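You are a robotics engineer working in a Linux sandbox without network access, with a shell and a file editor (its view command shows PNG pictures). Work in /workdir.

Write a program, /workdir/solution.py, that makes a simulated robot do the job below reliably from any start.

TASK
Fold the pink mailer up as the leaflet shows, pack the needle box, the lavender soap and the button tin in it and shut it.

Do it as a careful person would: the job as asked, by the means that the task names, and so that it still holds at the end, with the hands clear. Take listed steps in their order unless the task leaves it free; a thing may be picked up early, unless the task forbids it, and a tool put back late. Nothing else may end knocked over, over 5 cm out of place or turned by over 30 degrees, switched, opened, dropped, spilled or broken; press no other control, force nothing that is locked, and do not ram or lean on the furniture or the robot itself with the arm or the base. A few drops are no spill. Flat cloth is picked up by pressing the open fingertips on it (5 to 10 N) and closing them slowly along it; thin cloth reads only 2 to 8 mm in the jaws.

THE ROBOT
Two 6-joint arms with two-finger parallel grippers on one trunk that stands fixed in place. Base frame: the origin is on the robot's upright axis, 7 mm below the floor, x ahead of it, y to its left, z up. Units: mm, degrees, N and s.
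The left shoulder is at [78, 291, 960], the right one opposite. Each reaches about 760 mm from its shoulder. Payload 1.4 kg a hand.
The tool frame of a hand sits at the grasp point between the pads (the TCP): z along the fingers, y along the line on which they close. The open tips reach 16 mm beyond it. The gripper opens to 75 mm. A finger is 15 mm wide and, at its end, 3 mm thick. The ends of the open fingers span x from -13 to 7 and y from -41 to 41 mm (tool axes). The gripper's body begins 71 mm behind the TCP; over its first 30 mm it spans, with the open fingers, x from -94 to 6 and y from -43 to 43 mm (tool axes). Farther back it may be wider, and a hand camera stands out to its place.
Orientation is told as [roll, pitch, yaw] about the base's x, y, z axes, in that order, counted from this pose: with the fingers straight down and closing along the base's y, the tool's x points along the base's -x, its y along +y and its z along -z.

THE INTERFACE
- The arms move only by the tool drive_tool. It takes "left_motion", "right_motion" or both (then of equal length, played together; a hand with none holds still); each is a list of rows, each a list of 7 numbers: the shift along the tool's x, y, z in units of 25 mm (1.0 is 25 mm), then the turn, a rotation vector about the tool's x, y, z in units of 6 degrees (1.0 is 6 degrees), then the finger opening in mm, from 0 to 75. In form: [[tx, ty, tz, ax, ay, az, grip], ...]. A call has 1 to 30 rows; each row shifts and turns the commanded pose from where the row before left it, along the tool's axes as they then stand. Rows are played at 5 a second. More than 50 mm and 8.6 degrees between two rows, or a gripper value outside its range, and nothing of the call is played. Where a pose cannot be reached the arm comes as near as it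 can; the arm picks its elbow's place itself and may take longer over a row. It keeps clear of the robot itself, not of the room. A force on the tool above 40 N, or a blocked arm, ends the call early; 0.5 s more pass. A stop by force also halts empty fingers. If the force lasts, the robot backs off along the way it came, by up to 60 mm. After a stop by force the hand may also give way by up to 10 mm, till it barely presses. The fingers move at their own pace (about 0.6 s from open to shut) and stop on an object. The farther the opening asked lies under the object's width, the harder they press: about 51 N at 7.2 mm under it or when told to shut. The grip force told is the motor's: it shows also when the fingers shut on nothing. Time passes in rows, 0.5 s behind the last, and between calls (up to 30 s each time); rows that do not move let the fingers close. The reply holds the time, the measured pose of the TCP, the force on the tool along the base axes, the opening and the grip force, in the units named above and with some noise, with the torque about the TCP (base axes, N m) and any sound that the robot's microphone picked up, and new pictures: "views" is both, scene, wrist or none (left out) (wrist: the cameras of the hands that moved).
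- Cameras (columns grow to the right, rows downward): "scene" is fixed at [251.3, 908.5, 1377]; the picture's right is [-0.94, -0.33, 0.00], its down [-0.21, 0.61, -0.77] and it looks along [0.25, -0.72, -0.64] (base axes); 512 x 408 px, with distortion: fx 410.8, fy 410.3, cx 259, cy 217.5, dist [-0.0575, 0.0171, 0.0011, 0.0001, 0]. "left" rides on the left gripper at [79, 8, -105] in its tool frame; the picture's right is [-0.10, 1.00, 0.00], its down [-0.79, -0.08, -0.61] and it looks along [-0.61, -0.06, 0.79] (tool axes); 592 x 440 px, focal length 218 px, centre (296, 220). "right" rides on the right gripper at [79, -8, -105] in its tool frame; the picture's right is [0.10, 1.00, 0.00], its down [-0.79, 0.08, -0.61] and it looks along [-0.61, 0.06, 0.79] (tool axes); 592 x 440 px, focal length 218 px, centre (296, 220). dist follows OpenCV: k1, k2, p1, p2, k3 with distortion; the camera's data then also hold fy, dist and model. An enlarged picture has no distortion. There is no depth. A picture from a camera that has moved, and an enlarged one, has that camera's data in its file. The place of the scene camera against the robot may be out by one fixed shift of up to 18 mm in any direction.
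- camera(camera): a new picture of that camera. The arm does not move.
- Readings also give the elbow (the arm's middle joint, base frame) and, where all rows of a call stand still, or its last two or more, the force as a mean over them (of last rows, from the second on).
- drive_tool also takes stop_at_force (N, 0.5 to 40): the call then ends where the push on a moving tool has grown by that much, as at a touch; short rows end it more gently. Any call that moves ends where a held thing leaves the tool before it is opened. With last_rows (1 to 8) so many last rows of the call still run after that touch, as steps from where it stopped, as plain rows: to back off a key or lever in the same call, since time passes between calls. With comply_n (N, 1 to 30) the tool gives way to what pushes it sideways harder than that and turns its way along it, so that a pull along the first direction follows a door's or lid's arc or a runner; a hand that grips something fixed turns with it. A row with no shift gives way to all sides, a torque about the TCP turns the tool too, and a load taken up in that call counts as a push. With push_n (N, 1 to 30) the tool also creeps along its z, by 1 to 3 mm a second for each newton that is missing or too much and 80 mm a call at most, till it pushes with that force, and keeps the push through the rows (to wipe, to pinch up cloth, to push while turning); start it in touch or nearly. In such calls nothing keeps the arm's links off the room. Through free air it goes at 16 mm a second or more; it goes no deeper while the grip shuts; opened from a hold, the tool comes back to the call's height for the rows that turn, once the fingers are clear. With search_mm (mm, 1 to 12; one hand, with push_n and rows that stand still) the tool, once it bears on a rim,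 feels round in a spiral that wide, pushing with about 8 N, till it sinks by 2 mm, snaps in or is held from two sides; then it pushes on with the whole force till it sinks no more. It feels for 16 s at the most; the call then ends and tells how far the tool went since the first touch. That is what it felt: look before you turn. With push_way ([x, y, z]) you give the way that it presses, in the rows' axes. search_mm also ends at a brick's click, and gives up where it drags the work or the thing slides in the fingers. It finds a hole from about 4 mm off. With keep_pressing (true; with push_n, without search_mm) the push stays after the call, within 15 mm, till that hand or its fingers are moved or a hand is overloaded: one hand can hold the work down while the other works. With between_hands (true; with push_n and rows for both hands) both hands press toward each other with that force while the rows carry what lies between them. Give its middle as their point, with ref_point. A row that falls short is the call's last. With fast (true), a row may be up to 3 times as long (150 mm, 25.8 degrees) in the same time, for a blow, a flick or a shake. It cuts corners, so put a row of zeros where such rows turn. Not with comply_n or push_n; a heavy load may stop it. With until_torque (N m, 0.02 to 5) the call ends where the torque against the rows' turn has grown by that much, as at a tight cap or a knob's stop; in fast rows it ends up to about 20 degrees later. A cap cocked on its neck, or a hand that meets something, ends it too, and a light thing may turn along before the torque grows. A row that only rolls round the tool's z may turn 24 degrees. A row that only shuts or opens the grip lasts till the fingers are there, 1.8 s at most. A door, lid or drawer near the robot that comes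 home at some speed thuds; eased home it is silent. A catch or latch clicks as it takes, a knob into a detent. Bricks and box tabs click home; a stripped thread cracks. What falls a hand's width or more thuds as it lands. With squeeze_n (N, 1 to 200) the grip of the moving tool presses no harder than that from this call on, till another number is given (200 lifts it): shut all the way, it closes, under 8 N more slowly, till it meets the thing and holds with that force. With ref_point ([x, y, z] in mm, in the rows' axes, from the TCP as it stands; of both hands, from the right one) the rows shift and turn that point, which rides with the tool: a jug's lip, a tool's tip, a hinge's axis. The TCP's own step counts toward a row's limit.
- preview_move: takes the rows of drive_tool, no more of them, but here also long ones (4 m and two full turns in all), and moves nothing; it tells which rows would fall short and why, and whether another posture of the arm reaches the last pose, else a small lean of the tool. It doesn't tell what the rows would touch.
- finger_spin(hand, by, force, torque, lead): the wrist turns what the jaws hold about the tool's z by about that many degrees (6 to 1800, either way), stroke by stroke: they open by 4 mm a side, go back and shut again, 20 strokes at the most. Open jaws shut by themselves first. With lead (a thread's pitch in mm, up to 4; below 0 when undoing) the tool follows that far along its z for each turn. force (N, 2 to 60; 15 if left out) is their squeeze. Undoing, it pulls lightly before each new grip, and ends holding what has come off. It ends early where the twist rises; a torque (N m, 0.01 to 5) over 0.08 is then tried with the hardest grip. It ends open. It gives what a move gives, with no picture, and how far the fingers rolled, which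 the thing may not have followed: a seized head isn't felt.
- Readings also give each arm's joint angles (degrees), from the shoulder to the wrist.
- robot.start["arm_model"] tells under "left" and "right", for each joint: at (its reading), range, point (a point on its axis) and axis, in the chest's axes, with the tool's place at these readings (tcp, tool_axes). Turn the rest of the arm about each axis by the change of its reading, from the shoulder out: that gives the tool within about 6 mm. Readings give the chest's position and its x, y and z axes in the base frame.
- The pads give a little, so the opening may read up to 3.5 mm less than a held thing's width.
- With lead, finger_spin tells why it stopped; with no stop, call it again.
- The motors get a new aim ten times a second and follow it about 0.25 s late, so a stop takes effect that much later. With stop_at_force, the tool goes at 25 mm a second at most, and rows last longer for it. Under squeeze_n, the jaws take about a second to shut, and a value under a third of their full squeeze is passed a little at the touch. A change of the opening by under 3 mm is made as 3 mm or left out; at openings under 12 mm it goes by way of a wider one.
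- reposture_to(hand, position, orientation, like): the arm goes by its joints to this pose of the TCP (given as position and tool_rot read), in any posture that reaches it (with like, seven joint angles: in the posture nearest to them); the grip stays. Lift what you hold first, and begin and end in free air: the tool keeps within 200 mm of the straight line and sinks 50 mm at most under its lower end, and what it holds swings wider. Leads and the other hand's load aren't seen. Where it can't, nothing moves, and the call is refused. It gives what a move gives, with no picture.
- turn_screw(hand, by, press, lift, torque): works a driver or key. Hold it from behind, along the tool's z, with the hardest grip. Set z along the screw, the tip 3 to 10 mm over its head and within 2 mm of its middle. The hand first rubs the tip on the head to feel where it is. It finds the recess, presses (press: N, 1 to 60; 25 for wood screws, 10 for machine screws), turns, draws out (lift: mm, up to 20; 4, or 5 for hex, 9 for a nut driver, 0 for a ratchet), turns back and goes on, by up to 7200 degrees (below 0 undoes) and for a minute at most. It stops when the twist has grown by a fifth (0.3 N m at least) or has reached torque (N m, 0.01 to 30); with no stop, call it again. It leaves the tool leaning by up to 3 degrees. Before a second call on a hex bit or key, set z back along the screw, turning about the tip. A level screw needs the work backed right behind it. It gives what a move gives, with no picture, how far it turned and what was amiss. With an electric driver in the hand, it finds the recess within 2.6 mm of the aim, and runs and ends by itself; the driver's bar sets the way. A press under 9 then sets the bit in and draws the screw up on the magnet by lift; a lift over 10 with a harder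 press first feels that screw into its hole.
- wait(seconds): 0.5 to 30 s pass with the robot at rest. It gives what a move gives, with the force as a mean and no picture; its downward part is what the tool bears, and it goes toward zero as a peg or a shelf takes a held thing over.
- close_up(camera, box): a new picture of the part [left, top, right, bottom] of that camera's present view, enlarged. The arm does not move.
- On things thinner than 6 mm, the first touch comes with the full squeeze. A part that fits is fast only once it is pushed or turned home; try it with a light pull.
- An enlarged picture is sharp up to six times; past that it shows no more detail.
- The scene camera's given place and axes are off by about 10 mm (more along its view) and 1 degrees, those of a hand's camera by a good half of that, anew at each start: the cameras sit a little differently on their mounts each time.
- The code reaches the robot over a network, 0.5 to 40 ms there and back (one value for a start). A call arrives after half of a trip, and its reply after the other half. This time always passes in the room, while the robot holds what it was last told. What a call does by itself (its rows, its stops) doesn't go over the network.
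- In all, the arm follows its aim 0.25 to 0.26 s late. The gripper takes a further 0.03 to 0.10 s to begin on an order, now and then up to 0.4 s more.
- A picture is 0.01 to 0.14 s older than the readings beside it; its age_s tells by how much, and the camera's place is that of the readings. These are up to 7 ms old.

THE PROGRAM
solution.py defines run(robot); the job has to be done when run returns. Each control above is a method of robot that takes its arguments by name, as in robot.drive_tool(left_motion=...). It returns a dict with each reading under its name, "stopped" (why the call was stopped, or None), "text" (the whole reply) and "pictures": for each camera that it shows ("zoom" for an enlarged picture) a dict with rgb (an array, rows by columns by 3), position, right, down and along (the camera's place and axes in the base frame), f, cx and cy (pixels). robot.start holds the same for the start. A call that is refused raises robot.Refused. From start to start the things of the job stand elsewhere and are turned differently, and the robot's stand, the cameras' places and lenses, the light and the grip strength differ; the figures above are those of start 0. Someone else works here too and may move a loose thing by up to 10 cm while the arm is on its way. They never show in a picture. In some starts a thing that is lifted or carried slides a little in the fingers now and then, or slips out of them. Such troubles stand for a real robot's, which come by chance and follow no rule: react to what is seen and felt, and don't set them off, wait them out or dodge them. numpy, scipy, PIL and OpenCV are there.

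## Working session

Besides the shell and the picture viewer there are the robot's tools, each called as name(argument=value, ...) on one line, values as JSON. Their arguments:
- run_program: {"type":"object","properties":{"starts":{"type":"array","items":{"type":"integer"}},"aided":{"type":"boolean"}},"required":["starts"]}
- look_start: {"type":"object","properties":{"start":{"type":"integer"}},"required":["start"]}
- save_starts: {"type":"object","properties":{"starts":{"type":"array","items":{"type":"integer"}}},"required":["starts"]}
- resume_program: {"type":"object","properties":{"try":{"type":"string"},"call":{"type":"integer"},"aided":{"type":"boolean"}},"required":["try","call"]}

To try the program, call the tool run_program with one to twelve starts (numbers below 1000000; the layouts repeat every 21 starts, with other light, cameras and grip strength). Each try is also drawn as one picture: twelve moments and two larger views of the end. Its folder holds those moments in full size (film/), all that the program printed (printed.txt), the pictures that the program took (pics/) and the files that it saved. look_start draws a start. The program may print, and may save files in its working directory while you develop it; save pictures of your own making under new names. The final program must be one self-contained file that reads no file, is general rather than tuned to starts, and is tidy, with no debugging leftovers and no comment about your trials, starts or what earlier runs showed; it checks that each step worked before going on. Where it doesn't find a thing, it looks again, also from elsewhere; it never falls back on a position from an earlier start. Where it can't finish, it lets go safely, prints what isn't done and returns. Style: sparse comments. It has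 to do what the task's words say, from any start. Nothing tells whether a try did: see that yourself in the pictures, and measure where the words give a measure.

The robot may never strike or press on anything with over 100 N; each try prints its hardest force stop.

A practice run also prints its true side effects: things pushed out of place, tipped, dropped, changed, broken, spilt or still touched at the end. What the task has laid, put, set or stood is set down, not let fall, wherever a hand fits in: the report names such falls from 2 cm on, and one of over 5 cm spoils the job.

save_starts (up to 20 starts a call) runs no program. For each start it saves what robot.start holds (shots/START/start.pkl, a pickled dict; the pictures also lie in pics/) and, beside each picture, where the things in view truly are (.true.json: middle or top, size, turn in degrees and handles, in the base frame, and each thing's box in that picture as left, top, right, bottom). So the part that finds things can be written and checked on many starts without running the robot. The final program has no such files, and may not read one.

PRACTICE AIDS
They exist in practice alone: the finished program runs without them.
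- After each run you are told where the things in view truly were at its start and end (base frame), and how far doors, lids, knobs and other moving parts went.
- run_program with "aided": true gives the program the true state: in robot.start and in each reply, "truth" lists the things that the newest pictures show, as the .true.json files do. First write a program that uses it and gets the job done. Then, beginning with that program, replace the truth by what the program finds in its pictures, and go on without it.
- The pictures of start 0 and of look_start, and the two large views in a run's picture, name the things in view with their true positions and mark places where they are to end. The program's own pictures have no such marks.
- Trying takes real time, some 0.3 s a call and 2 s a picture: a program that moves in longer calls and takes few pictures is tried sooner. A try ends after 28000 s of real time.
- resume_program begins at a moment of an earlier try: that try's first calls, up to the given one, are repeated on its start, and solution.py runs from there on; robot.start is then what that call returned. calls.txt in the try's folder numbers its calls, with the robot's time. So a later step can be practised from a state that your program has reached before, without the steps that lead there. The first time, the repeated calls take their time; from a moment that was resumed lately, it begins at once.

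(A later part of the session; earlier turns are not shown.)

View /workdir/v/a.png

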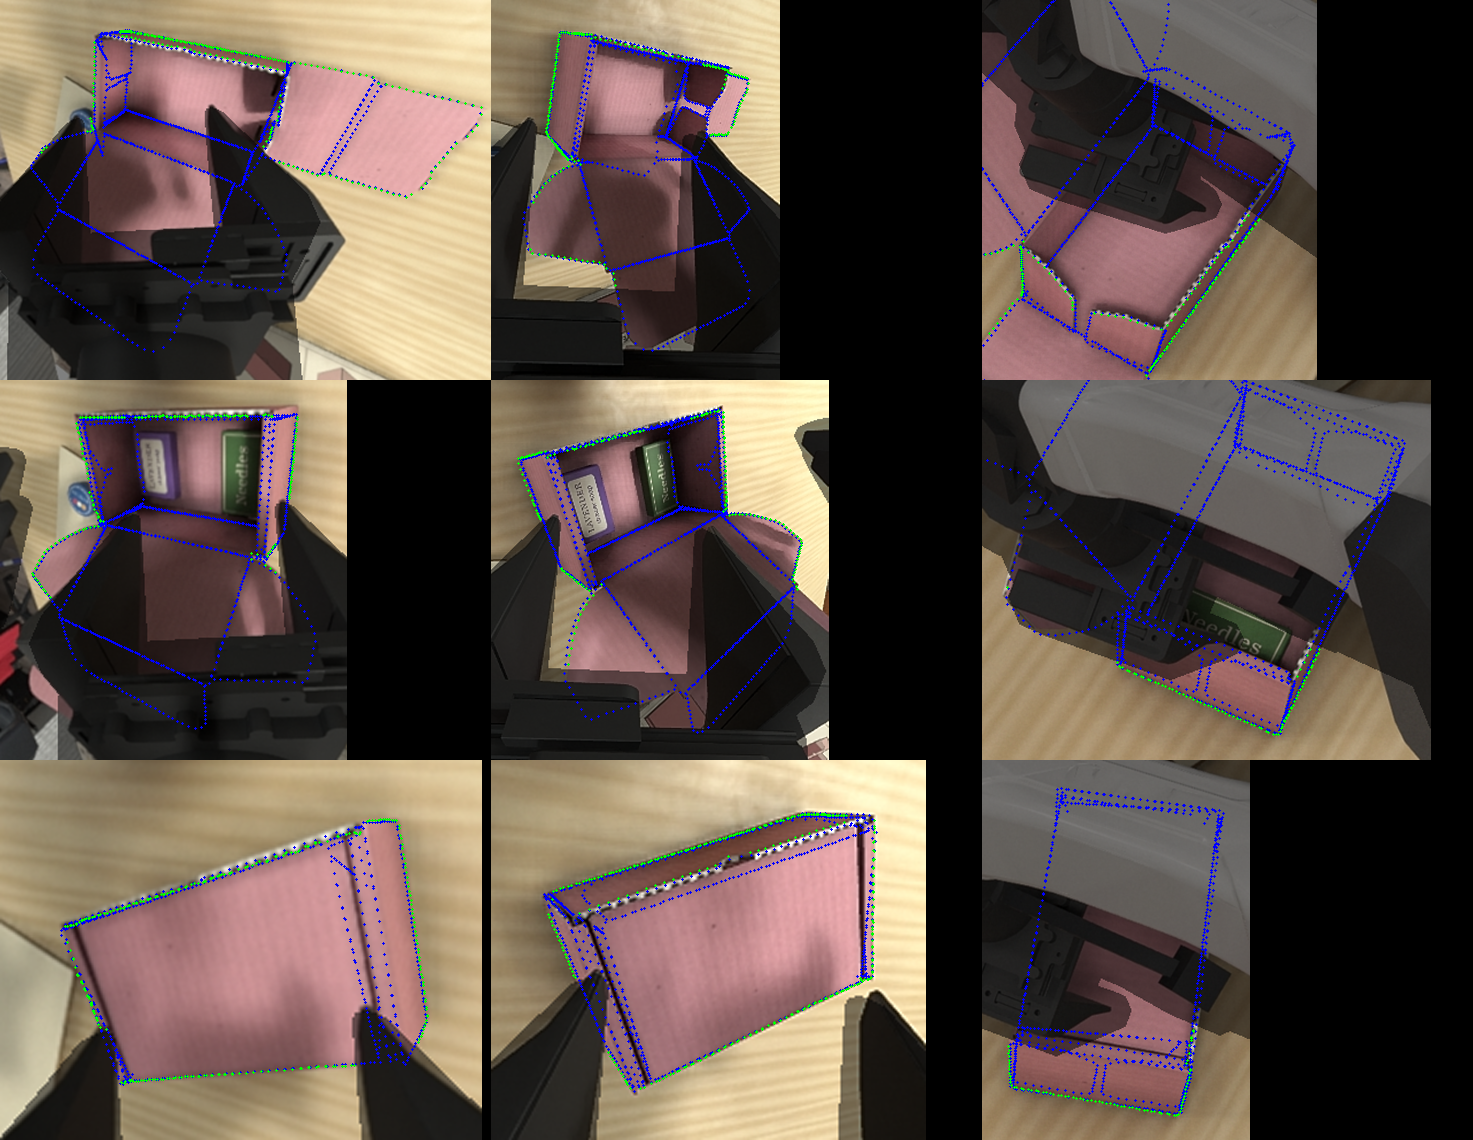

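```bash
cd /workdir && python3 - <<'E'
exec(open('exp/ed.py').read())
f='src/30_model.py'
sub(f,"EDGE_CUT = CHART[tuple(((EDGE_POINT + 1.2 * EDGE_OUTWARD) * 2 + 700.5).astype(int).T[1::-1])] == 255","EDGE_NEIGHBOUR = CHART[tuple(((EDGE_POINT + 1.2 * EDGE_OUTWARD) * 2 + 700.5).astype(int).T[1::-1])]\nEDGE_CUT = EDGE_NEIGHBOUR == 255")
f='src/40_vision.py'
between(f,"def match_edges(","def edge_errors",'''def visible_rims(view, mailer):
    """The panels' rim points that a picture should show.

    Gives their panels, flat places, pixels, outward normals and px per mm, and whether the pink ends there.
    """
    turns, shifts = mailer.placements()
    creased = abs(turns[:, :, 2] @ turns[:, :, 2].T)[EDGE_PANEL, EDGE_NEIGHBOUR % 255] < 0.9
    turns, shifts = turns[EDGE_PANEL], shifts[EDGE_PANEL]
    points = shifts + np.einsum('nij,nj->ni', turns, EDGE_POINT)
    outward, face, sight = np.einsum('nij,nj->ni', turns, EDGE_OUTWARD), turns[:, :, 2], view.eye - points
    near, depth = np.sign((sight * face).sum(1, keepdims=True)) * CARD / 2, -sight @ view.axes[:, 2]
    pixels, scale = view.project(points + face * near), view.f[0] / np.maximum(depth, 1)
    normal = near * np.cross(np.cross(face, outward), sight) @ view.axes[:, :2]
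    normal /= np.linalg.norm(normal, axis=1, keepdims=True) + 1e-9
    use = np.nonzero((depth > 30) & view.clear(pixels) & (EDGE_CUT | creased))[0]
    use = use[mailer.cast(view.eye, view.rays(pixels[use])) > depth[use] + (face * near)[use] @ view.axes[:, 2] - 1.5]
    beside = pixels[use] + normal[use] * np.maximum(4 * scale[use, None], 3)
    ends = (EDGE_CUT & (CARD * scale * (sight * outward).sum(1) > depth))[use] | np.isinf(mailer.cast(view.eye, view.rays(beside)))
    return EDGE_PANEL[use], (EDGE_POINT + Z * near)[use], pixels[use], normal[use], scale[use], ends


def match_edges(view, mailer, reach):
    """Pair rim points with edges up to reach mm away: panels, flat places, pixels, normals; and the panels of all."""
    panels, flat, pixels, normal, scale, ends = visible_rims(view, mailer)
    if not len(panels):
        return panels, flat, pixels, normal, panels
    span = np.clip(reach * scale, 2, 70)
    steps = np.arange(-int(span.max()) - 3, int(span.max()) + 4)
    line = pixels[:, None] + normal[:, None] * steps[:, None]
    tones = view.sample(line)
    (pink, _, bright), card = np.moveaxis(tones, 2, 0), is_pink(tones)
    change = np.where(ends[:, None], pink[:, :-2] - pink[:, 2:], abs(bright[:, :-2] - bright[:, 2:]) * (reach < 7))
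    before, here, after = change[:, :-2], change[:, 1:-1], change[:, 2:]
    bare = (np.minimum(pink[:, 3:-1], pink[:, 4:]) < 0.22) & (bright[:, 4:] > bright[:, :-4] - 0.6)
    edge = ((here > 0.07) & (here >= before) & (here > after) & card[:, :-4] & view.clear(line)[:, 4:]
            & np.where(ends[:, None], bare, card[:, 4:]))
    away = np.where(edge, abs(steps[2:-2]), np.inf)
    hit = away.min(1) <= span
    best = hit, away.argmin(1)[hit]
    offset = steps[best[1] + 2] + (after - before)[best] / (2 * (2 * here - before - after)[best])
    return panels[hit], flat[hit], pixels[hit] + normal[hit] * offset[:, None], normal[hit], panels


''')
sub(f,"def swung(views, mailer, crease):","def swung(views, mailer, crease, doubt):")
sub(f,"- 40 * abs(change) ** 0.5","- doubt * abs(change) ** 0.5")
sub(f,"swung(views, shape, crease)","swung(views, shape, crease, 30 if crease in expected else 80)")
sub(f,"- 100 * len(fits)","- 200 * len(fits)")
E
./build.sh; time OMP_NUM_THREADS=1 python3 exp/tr.py 5 088 083
```

```text
088_0/0380 q0.59 fe+=54(82) t+=5(38) i+=107(74)
088_0/0411 q0.69 fe+=96(91) be+=104(89)
088_0/0475 q0.67 back=72(88)
088_16/0038 q0.82 xy[ 3. -5.]
088_5/0378 q0.72 fe+=95(90) be+=95(90) t+=3(91) i+=135(88)
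088_5/0427 q0.64 tuck=4(-1)
088_5/0460 q0.57
088_5/0507 q0.52
088_5/0521 q0.45 lid=-42(-36)
088_5/0546 q0.47 front=98(88)
088_5/0563 q0.54 tuck=9(-1)
088_5/0617 q0.56 lid=-37(-32)
088_5/0696 q0.54
088_5/0730 q0.66 tuck=107(89)
088_8/0205 q0.87 fe+=-17(-24)
088_8/0420 q0.68 tuck=-6(-1)
083_10/0042 q0.13 xy[ 22. -77.] yaw40.1 tuck=-15(0) w-=20(0) i-=5(-0) be+=10(0) o+=130(0) i+=25(-0)
083_10/0054 q0.13 xy[ 23. -76.] yaw40.5 tuck=-15(0) w-=20(0) be+=10(0) o+=130(0) i+=25(-0)
083_10/0066 q0.13 xy[ 22. -75.] yaw40.7 tuck=-15(0) w-=20(0) fe+=-5(0) be+=10(0) o+=130(0) i+=25(-0)
083_10/0078 q0.13 xy[ 23. -76.] yaw40.6 tuck=-15(0) w-=20(0) be+=10(0) o+=130(0) i+=25(-0)
083_10/0090 q0.13 xy[ 26. -74.] yaw40.2 tuck=-15(0) w-=20(0) be+=10(0) o+=130(0) i+=25(-0)
083_10/0102 q0.16 xy[ 26. -75.] yaw40.7 back=5(-0) tuck=-20(0) w-=20(0) w+=-5(0) o+=130(0) i+=25(-0)
083_10/0114 q0.14 xy[ 29. -75.] yaw40.1 back=5(-0) tuck=-20(0) w-=20(0) w+=-5(0) o+=130(0) i+=25(-0)
083_10/0126 q0.15 xy[ 29. -75.] yaw40.2 back=6(-0) tuck=-20(0) w-=15(0) w+=-5(0) o+=130(0) i+=25(-0)
083_10/0187 q0.06 xy[ 79. -52.] yaw112.5 fe-=15(0) be-=10(0) i-=135(0) w+=125(0)
083_10/0199 q0.09 xy[-14. -23.] yaw60.6 front=10(0) tuck=130(0) fe-=115(0) be-=5(0) w-=25(0) o-=110(0) fe+=-5(0) be+=10(0) w+=15(0)
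083_10/0213 q0.13 xy[ 33. -75.] yaw39.1 front=5(0) back=6(-0) tuck=-20(0) w-=10(0) be+=5(0) w+=-5(0) o+=130(0) i+=15(0)
083_10/0226 q0.11 xy[ 73. -71.] yaw100.7 w-=5(0) i-=80(-0) be+=15(0)
083_10/0239 q0.09 xy[112. -41.] yaw108.1 i+=131(0)
083_10/0252 q0.10 xy[111. -35.] yaw108.6 i+=131(0)
083_10/0263 q0.07 xy[ 87. -56.] yaw104.2 i-=60(-0)
083_10/0274 q0.13 xy[ 49. -57.] yaw94.4 w-=10(0) i-=130(-0) be+=10(0)
083_10/0287 q0.09 xy[ 36. -95.] yaw41.7 fe+=100(0) o+=135(0) i+=25(0)
083_10/0297 q0.07 xy[ 92. -49.] yaw103.5 i-=55(-0)
083_10/0307 q0.09 xy[  53. -101.] yaw47.1 fe+=135(0) o+=135(0) i+=25(0)
083_10/0319 q0.09 xy[  54. -102.] yaw47.0 fe+=135(0) o+=135(-0) i+=25(0)
083_10/0331 q0.07 xy[ 93. -47.] yaw104.0 i-=55(-0)
083_10/0343 q0.12 xy[ 78. -56.] yaw101.2 i-=75(-0)
083_10/0354 q0.13 xy[ 48. -82.] yaw42.4 back=5(-0) w-=-5(0) o+=130(0) i+=15(0)
083_10/0378 q0.13 xy[ 50. -68.] yaw38.7 w-=20(0) be+=5(0) o+=130(-0) i+=25(0)
083_10/0389 q0.11 xy[ 59. -73.] yaw36.1
083_10/0399 q0.10 xy[ 58. -71.] yaw35.5
083_10/0409 q0.11 xy[ 59. -70.] yaw35.7
083_10/0419 q0.11 xy[ 63. -65.] yaw33.3 front=5(0) fe+=-5(0)
083_10/0428 q0.10 xy[ 59. -70.] yaw36.2
083_10/0438 q0.12 xy[ 56. -65.] yaw37.4
083_10/0449 q0.11 xy[ 65. -61.] yaw33.2 front=5(0) fe+=-5(0)
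083_10/0466 q0.10 xy[ 71. -75.] yaw41.8 o+=130(-0) i+=15(0)
083_16/0040 q0.83 xy[ 3. -4.]
083_16/0075 q0.81 xy[ 3. -4.]
083_16/0096 q0.82 xy[ 3. -4.]
083_16/0106 q0.82 xy[ 4. -4.]
083_16/0254 q0.20 xy[-20. -16.] yaw4.8 front=77(69) fe-=-13(-32) be-=10(0) w-=5(0) o-=5(-0) fe+=-12(-33) be+=15(0) w+=25(-2)
083_2/0373 q0.68 fe+=96(90) be+=101(90) t+=2(90) i+=135(89)
083_2/0405 q0.59
083_2/0451 q0.56
083_2/0473 q0.53
083_2/0482 q0.47 xy[ 6. -3.]
083_2/0501 q0.46 xy[ 4. -3.]
083_2/0511 q0.49
083_2/0520 q0.49
083_2/0529 q0.49
083_2/0538 q0.46
083_2/0545 q0.53
083_2/0555 q0.47
083_2/0564 q0.48
083_2/0573 q0.47
083_2/0580 q0.51
083_2/0590 q0.47
083_2/0599 q0.47
083_2/0608 q0.48
083_2/0615 q0.52
med [1.7 1.3 0.  0.4 0.  0.6 0.6 0.4 0.2 0.6 0.3 0.4 0.4 0.1 0.1 0.3 0.3 0.4 0.2 0.1 0.2] 
95 [ 59.   73.7   0.   41.8   0.    2.    3.7   3.3   5.    2.9   2.1   5.    1.1   0.5   1.3   4.7   5.    1.4 129.6   1.   25. ] q [ 6.3 10.8 79.1] s 2.0725747505521595
real	4m35.574s
user	8m51.269s
sys	0m0.773s
```

```bash
cd /workdir && wc -l src/* && cat build.sh && cat src/10_base.py src/20_arm.py
```

```text
   141 src/10_base.py
   170 src/20_arm.py
   206 src/30_model.py
   325 src/40_vision.py
   117 src/42_table.py
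   211 src/45_plan.py
    65 src/50_survey.py
   217 src/55_strokes.py
   241 src/60_work.py
   350 src/70_job.py
  2043 total
#!/bin/bash
cd /workdir; cat src/*.py exp/dbg.py > /tmp/l.py
if [ -z "$1" ]; then cat src/*.py > solution.py; else cat /tmp/l.py "$@" > solution.py; fi
python3 -m py_compile solution.py
"""Fold the pink mailer, pack the three things in it and shut it.

Lengths are in mm, angles in degrees, forces in N. The mailer's own axes are u (along its
length), v (from the front wall to the lid) and w (up), counted from the middle of its floor.
"""
import collections
import contextlib
import functools
import itertools
import re

import cv2
import numpy as np
from scipy import ndimage
from scipy.spatial import distance
from scipy.spatial.transform import Rotation


class Trouble(Exception):
    """A step did not work."""


def vec(*values):
    return np.array(values, float)


X, Y, Z = np.eye(3)
DOWN = np.diag([-1.0, 1.0, -1.0])


def cos(angle):
    return np.cos(np.radians(angle))


def sin(angle):
    return np.sin(np.radians(angle))


def unit(v):
    return v / max(np.linalg.norm(v), 1e-9)


def heading(angle):
    return vec(cos(angle), sin(angle), 0)


def bearing(v):
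    return np.degrees(np.arctan2(v[1], v[0]))


def wrap(angle):
    return (angle + 180) % 360 - 180


def turn(vector):
    """The matrix of a rotation vector."""
    return cv2.Rodrigues(np.radians(np.asarray(vector, float)))[0]


def turn_of(matrix):
    return Rotation.from_matrix(matrix).as_rotvec(degrees=True)


def spin(axis, angles):
    """The matrices of turns about one axis."""
    x, y, z = axis
    twist, angles = np.array([[0, -z, y], [z, 0, -x], [-y, x, 0]]), np.radians(angles)[..., None, None]
    return np.eye(3) + np.sin(angles) * twist + (1 - np.cos(angles)) * (twist @ twist)


def angle_to(ways, way):
    return np.degrees(np.arccos(np.clip(ways @ unit(way), -1, 1)))


def attitude(fingers, camera_side):
    """Tool axes with the fingers along one way and the camera toward another."""
    z = unit(fingers)
    x = unit(camera_side - z * (camera_side @ z))
    return np.stack([x, np.cross(z, x), z], 1)


# ---------------------------------------------------------------- kinematics

SHOULDER = {'left': vec(60, 300, 960), 'right': vec(60, -300, 960)}
UPPER_ARM, FOREARM, WRIST = 264.0, np.hypot(60, 245), 74.0
TIP = vec(-2, 0, 16)
WRIST_TO_TIP = vec(44, 0, 166.5) + TIP
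JOINT_LOW = vec(-148, -88, 2, -88, -88, -118)
JOINT_HIGH = vec(148, 118, 175, 88, 88, 118)
LINK_WEIGHTS = vec(0, 31, 9, 4, 4.1, 0)


def chain(side, q):
    """The fingertips' place, the tool's axes and each joint's (point, axis), for one posture or many."""
    q = np.moveaxis(q, -1, 0)
    axes = spin(Z, q[0])
    point = SHOULDER[side] + 20 * axes[..., 0]
    joints = [(SHOULDER[side], Z)]
    for angle, link in zip(q[1:4], (UPPER_ARM * Z, vec(-60, 0, 245), WRIST * Z)):
        joints.append((point, axes[..., 1]))
        axes = axes @ spin(Y, angle)
        point = point + axes @ link
    joints.append((point, -axes[..., 0]))
    axes = axes @ spin(-X, q[4]) @ spin(Z, q[5])
    joints.append((point, axes[..., 2]))
    return point + axes @ WRIST_TO_TIP, axes, joints


def solve(side, tip, axes):
    """Joint angles for one pose or many, and the degrees left to the nearest limit (below 0: out of reach)."""
    x, y, z = np.moveaxis(tip - axes @ WRIST_TO_TIP - SHOULDER[side], -1, 0)
    swing = np.arctan2(y, x)
    axes = spin(-Z, np.degrees(swing)) @ axes
    pitch = np.arctan2(axes[..., 0, 2], axes[..., 2, 2]) % (2 * np.pi)
    r, h = np.hypot(x, y) - 20 - WRIST * np.sin(pitch), z - WRIST * np.cos(pitch)
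    stretch = (r * r + h * h - UPPER_ARM ** 2 - FOREARM ** 2) / (2 * UPPER_ARM * FOREARM)
    bend = np.arccos(np.clip(stretch, -1, 1))
    lift = np.arctan2(r, h) - np.arctan2(FOREARM * np.sin(bend), UPPER_ARM + FOREARM * np.cos(bend))
    elbow = bend + np.arctan2(60, 245)
    axes = spin(-Y, np.degrees(pitch)) @ axes
    sway, roll = np.arctan2(axes[..., 1, 2], axes[..., 2, 2]), np.arctan2(-axes[..., 0, 1], axes[..., 0, 0])
    q = np.degrees(np.stack([swing, lift, elbow, pitch - lift - elbow, sway, roll], -1))
    slack = np.degrees(bend) - 12 - 100 * np.maximum(stretch - 1, 0)
    return q, np.minimum(np.minimum(q - JOINT_LOW, JOINT_HIGH - q).min(-1), slack)


def torques(side, q, push, spot=0 * Z):
    """The joints' torques (N m) that press with the fingertips, or with a spot that lies some way from them."""
    tip, axes, joints = chain(side, q)
    tip = tip + axes @ spot
    return np.stack([(np.cross(tip - point, push) * axis).sum(-1) for point, axis in joints], -1) / 1000


def own_weight(side, q):
    """The joints' torques (N m) that bear the arm."""
    _, axes, joints = chain(side, q)
    points, ways = np.array(joints).transpose(1, 0, 2)
    links = np.array([0 * Z, *np.diff(points[1:5], axis=0), 100 * axes[:, 2], 0 * Z]) * LINK_WEIGHTS[:, None]
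    return (np.cross(np.cumsum(links[::-1], 0)[::-1], Z) * ways).sum(1) / 1000


# ---------------------------------------------------------------- arms

STIFFNESS = vec(80, 80, 80, 10, 10, 10)
TYPICAL_LAG, GEAR_LOSS = vec(0.37, 0.65, 0.6, 0.52, 0.7, 0.6), 0.16
TIP_MARKS = np.array([[3.0, -38.7, 14.5], [3.0, 38.7, 14.5]])


class Arm:
    """One arm. Its poses are true poses of the fingertips: joint offsets and friction are made up for."""

    def __init__(self, side, reply):
        self.side = side
        self.offsets = np.zeros(6)
        self.mount = np.zeros(6)
        self.lag, self.sag = TYPICAL_LAG.copy(), np.zeros(6)
        self.read(reply)
        self.grip, self.spot, self.load, self.unsure = self.width, 0 * Z, 0, False
        self.restart()

    def read(self, reply):
        axes = Rotation.from_euler('xyz', reply[self.side + '_tool_rot'], degrees=True).as_matrix() @ DOWN
        self.reading = np.array(reply[self.side + '_position'], float) + axes @ TIP, axes
        self.q = solve(self.side, *self.reading)[0]
        self.felt = np.array(reply[self.side + '_contact_force'], float)
        self.width = float(reply[self.side + '_width'])

    def restart(self):
        self.command = self.reading
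        self.aim = self.pose
        self.push, self.way, self.trim = np.zeros(3), np.zeros(6), np.zeros(6)

    @property
    def pose(self):
        return chain(self.side, self.q + self.offsets)[:2]

    @property
    def tip(self):
        return self.pose[0]

    def pressing(self, way):
        """How hard the fingertips press one way, from how far they stand off their aim."""
        levers = torques(self.side, self.q, way)
        return self.push @ way + (self.aim[0] - self.tip) @ way / max(1000 * levers @ (levers / STIFFNESS), 4)

    def joints_for(self, tip, axes):
        q, slack = solve(self.side, tip, axes)
        q = q - self.offsets
        return q, np.minimum(slack + 2, np.minimum(q - JOINT_LOW, JOINT_HIGH - q).min(-1))

    def slack(self, tip, axes):
        return self.joints_for(tip, axes)[1]

    def plan(self, path):
        """One state for each row along waypoints that may name at, axes, push, spot, grip, evenly, step and rows."""
        (tip, axes), push, grip, way, trim = self.aim, self.push, self.grip, self.way, self.trim
        last, spot, states = self.joints_for(tip, axes)[0], self.spot, []
        for point in path:
            shift, swing = point.get('at', tip) - tip, turn_of(axes.T @ point.get('axes', axes))
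            more, opening, spot = point.get('push', push) - push, point.get('grip', grip), point.get('spot', spot)
            count = int(np.ceil(max(point.get('rows', 1), np.linalg.norm(shift) / point.get('step', 25),
                                    np.linalg.norm(swing) / 7.5)))
            for grip in np.linspace(grip if 'evenly' in point else opening, opening, count + 1)[1:]:
                tip, axes, push = tip + shift / count, axes @ turn(swing / count), push + more / count
                q, slack = self.joints_for(tip, axes)
                way = np.clip(way + (q - last) / 0.12, -1, 1)
                trim, last = trim * np.exp(-abs(q - last) / 2), q
                loads = torques(self.side, q, push, spot), own_weight(self.side, q)
                press, weight = np.degrees(loads / STIFFNESS)
                target = q + (self.lag + GEAR_LOSS * abs(press + weight)) * way + self.sag + trim + press
                if slack < 0:
                    raise Trouble(f'the {self.side} hand does not reach {tip.round()}')
                target = np.clip(target, np.maximum(JOINT_LOW + 0.7, [-180, -180, 20, -180, -180, -180]),
                                 JOINT_HIGH - 0.7)
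                states.append(dict(command=chain(self.side, target)[:2], aim=(tip, axes),
                                   push=push, grip=grip, spot=spot, way=way, trim=trim))
        return states

    def nudge(self):
        """Lean on the joints that stuck short of the aim."""
        error = self.joints_for(*self.aim)[0] - self.q
        off = abs(error) > vec(0.08, 0.08, 0.1, 0.15, 0.2, 0.5)
        leaning = np.sign(error) * self.way > 0.9
        self.trim = np.where(off, np.where(leaning, np.clip(self.trim + 0.7 * error, -1, 1), 0), self.trim)
        self.way = np.where(off, np.sign(error), self.way)


def row_toward(start, end):
    """The longest allowed row from one commanded pose toward another, and the pose that it ends in."""
    tcp, axes = start[0] - start[1] @ TIP, start[1]
    shift, swing = end[0] - end[1] @ TIP - tcp, turn_of(axes.T @ end[1])
    count = int(max(np.linalg.norm(shift) / 49, np.linalg.norm(swing) / 8.4)) + 1
    row = [*(axes.T @ shift / count / 25).tolist(), *(swing / count / 6).tolist()]
    axes = axes @ turn(swing / count)
    return row, end if count == 1 else (tcp + shift / count + axes @ TIP, axes)


class Rig:
    """The robot: both arms and the cameras."""

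    def __init__(self, robot):
        self.robot = robot
        self.left, self.right = self.arms = Arm('left', robot.start), Arm('right', robot.start)
        self.scene_mount = np.zeros(6)
        self.reply, self.clicks = robot.start, 0

    def other(self, arm):
        return self.right if arm is self.left else self.left

    def take(self, reply):
        self.reply = reply
        self.clicks += str(reply.get('heard')).count('click')
        for arm in self.arms:
            arm.read(reply)

    def move(self, arm, *path, **options):
        self.move_together({arm: path}, **options)

    def move_together(self, paths, **options):
        plans = {arm: arm.plan(path) for arm, path in paths.items()}
        due, length = 0, max(len(plan) for plan in plans.values())
        while due < length:
            motion, numbers = {arm.side + '_motion': [] for arm in plans}, []
            while due < length and len(numbers) < 30:
                states = [plan[min(due, len(plan) - 1)] for plan in plans.values()]
                for arm, state in zip(plans, states):
                    row, command = row_toward(arm.command, state['command'])
                    motion[arm.side + '_motion'].append(row + [float(state['grip'])])
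                    vars(arm).update(state, command=command)
                numbers.append(due)
                due += all(arm.command is state['command'] for arm, state in zip(plans, states))
            self.take(self.robot.drive_tool(**motion, **options))
            stop = self.reply['stopped']
            hitch = stop or ''.join(self.reply[key] for key in self.reply if 'out of reach' in key)
            for arm in (self.arms if stop else plans if hitch else ()):
                arm.command, arm.unsure = arm.reading, True
                if 'left the tool' not in hitch:
                    arm.restart()
            if 'left the tool' in hitch:  # card slides in the fingers, too: whoever carries checks the grip
                due = numbers[min(int(re.search(r'row (\d+)|$', hitch)[1] or 30), len(numbers)) - 1]
                plans = {arm: plans.get(arm) or arm.plan([{}]) for arm in self.arms}
            elif hitch:
                raise Trouble(hitch)

    def confirm(self, arm):
        """A stop changes the robot's commanded pose: set it to a known one again."""
        if arm.unsure:
            tip, axes = arm.command
            angles = Rotation.from_matrix(axes @ DOWN).as_euler('xyz', degrees=True)
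            with contextlib.suppress(self.robot.Refused):
                self.take(self.robot.reposture_to(hand=arm.side, position=(tip - axes @ TIP).tolist(),
                                                  orientation=angles.tolist()))
                arm.unsure = False

    def settle(self, arm, within=1.2, tries=3):
        for _ in range(tries):
            if np.linalg.norm(arm.tip - arm.aim[0]) < within:
                return
            arm.nudge()
            self.move(arm, {})

    def view(self, arm=None, box=None):
        """A new picture from a hand's camera, or else from the scene camera."""
        name = arm.side if arm else 'scene'
        if box is None:
            picture = self.robot.camera(camera=name)['pictures'][name]
        else:
            picture = self.robot.close_up(camera=name, box=[int(edge) for edge in box])['pictures']['zoom']
        return View(picture, self, arm)
```

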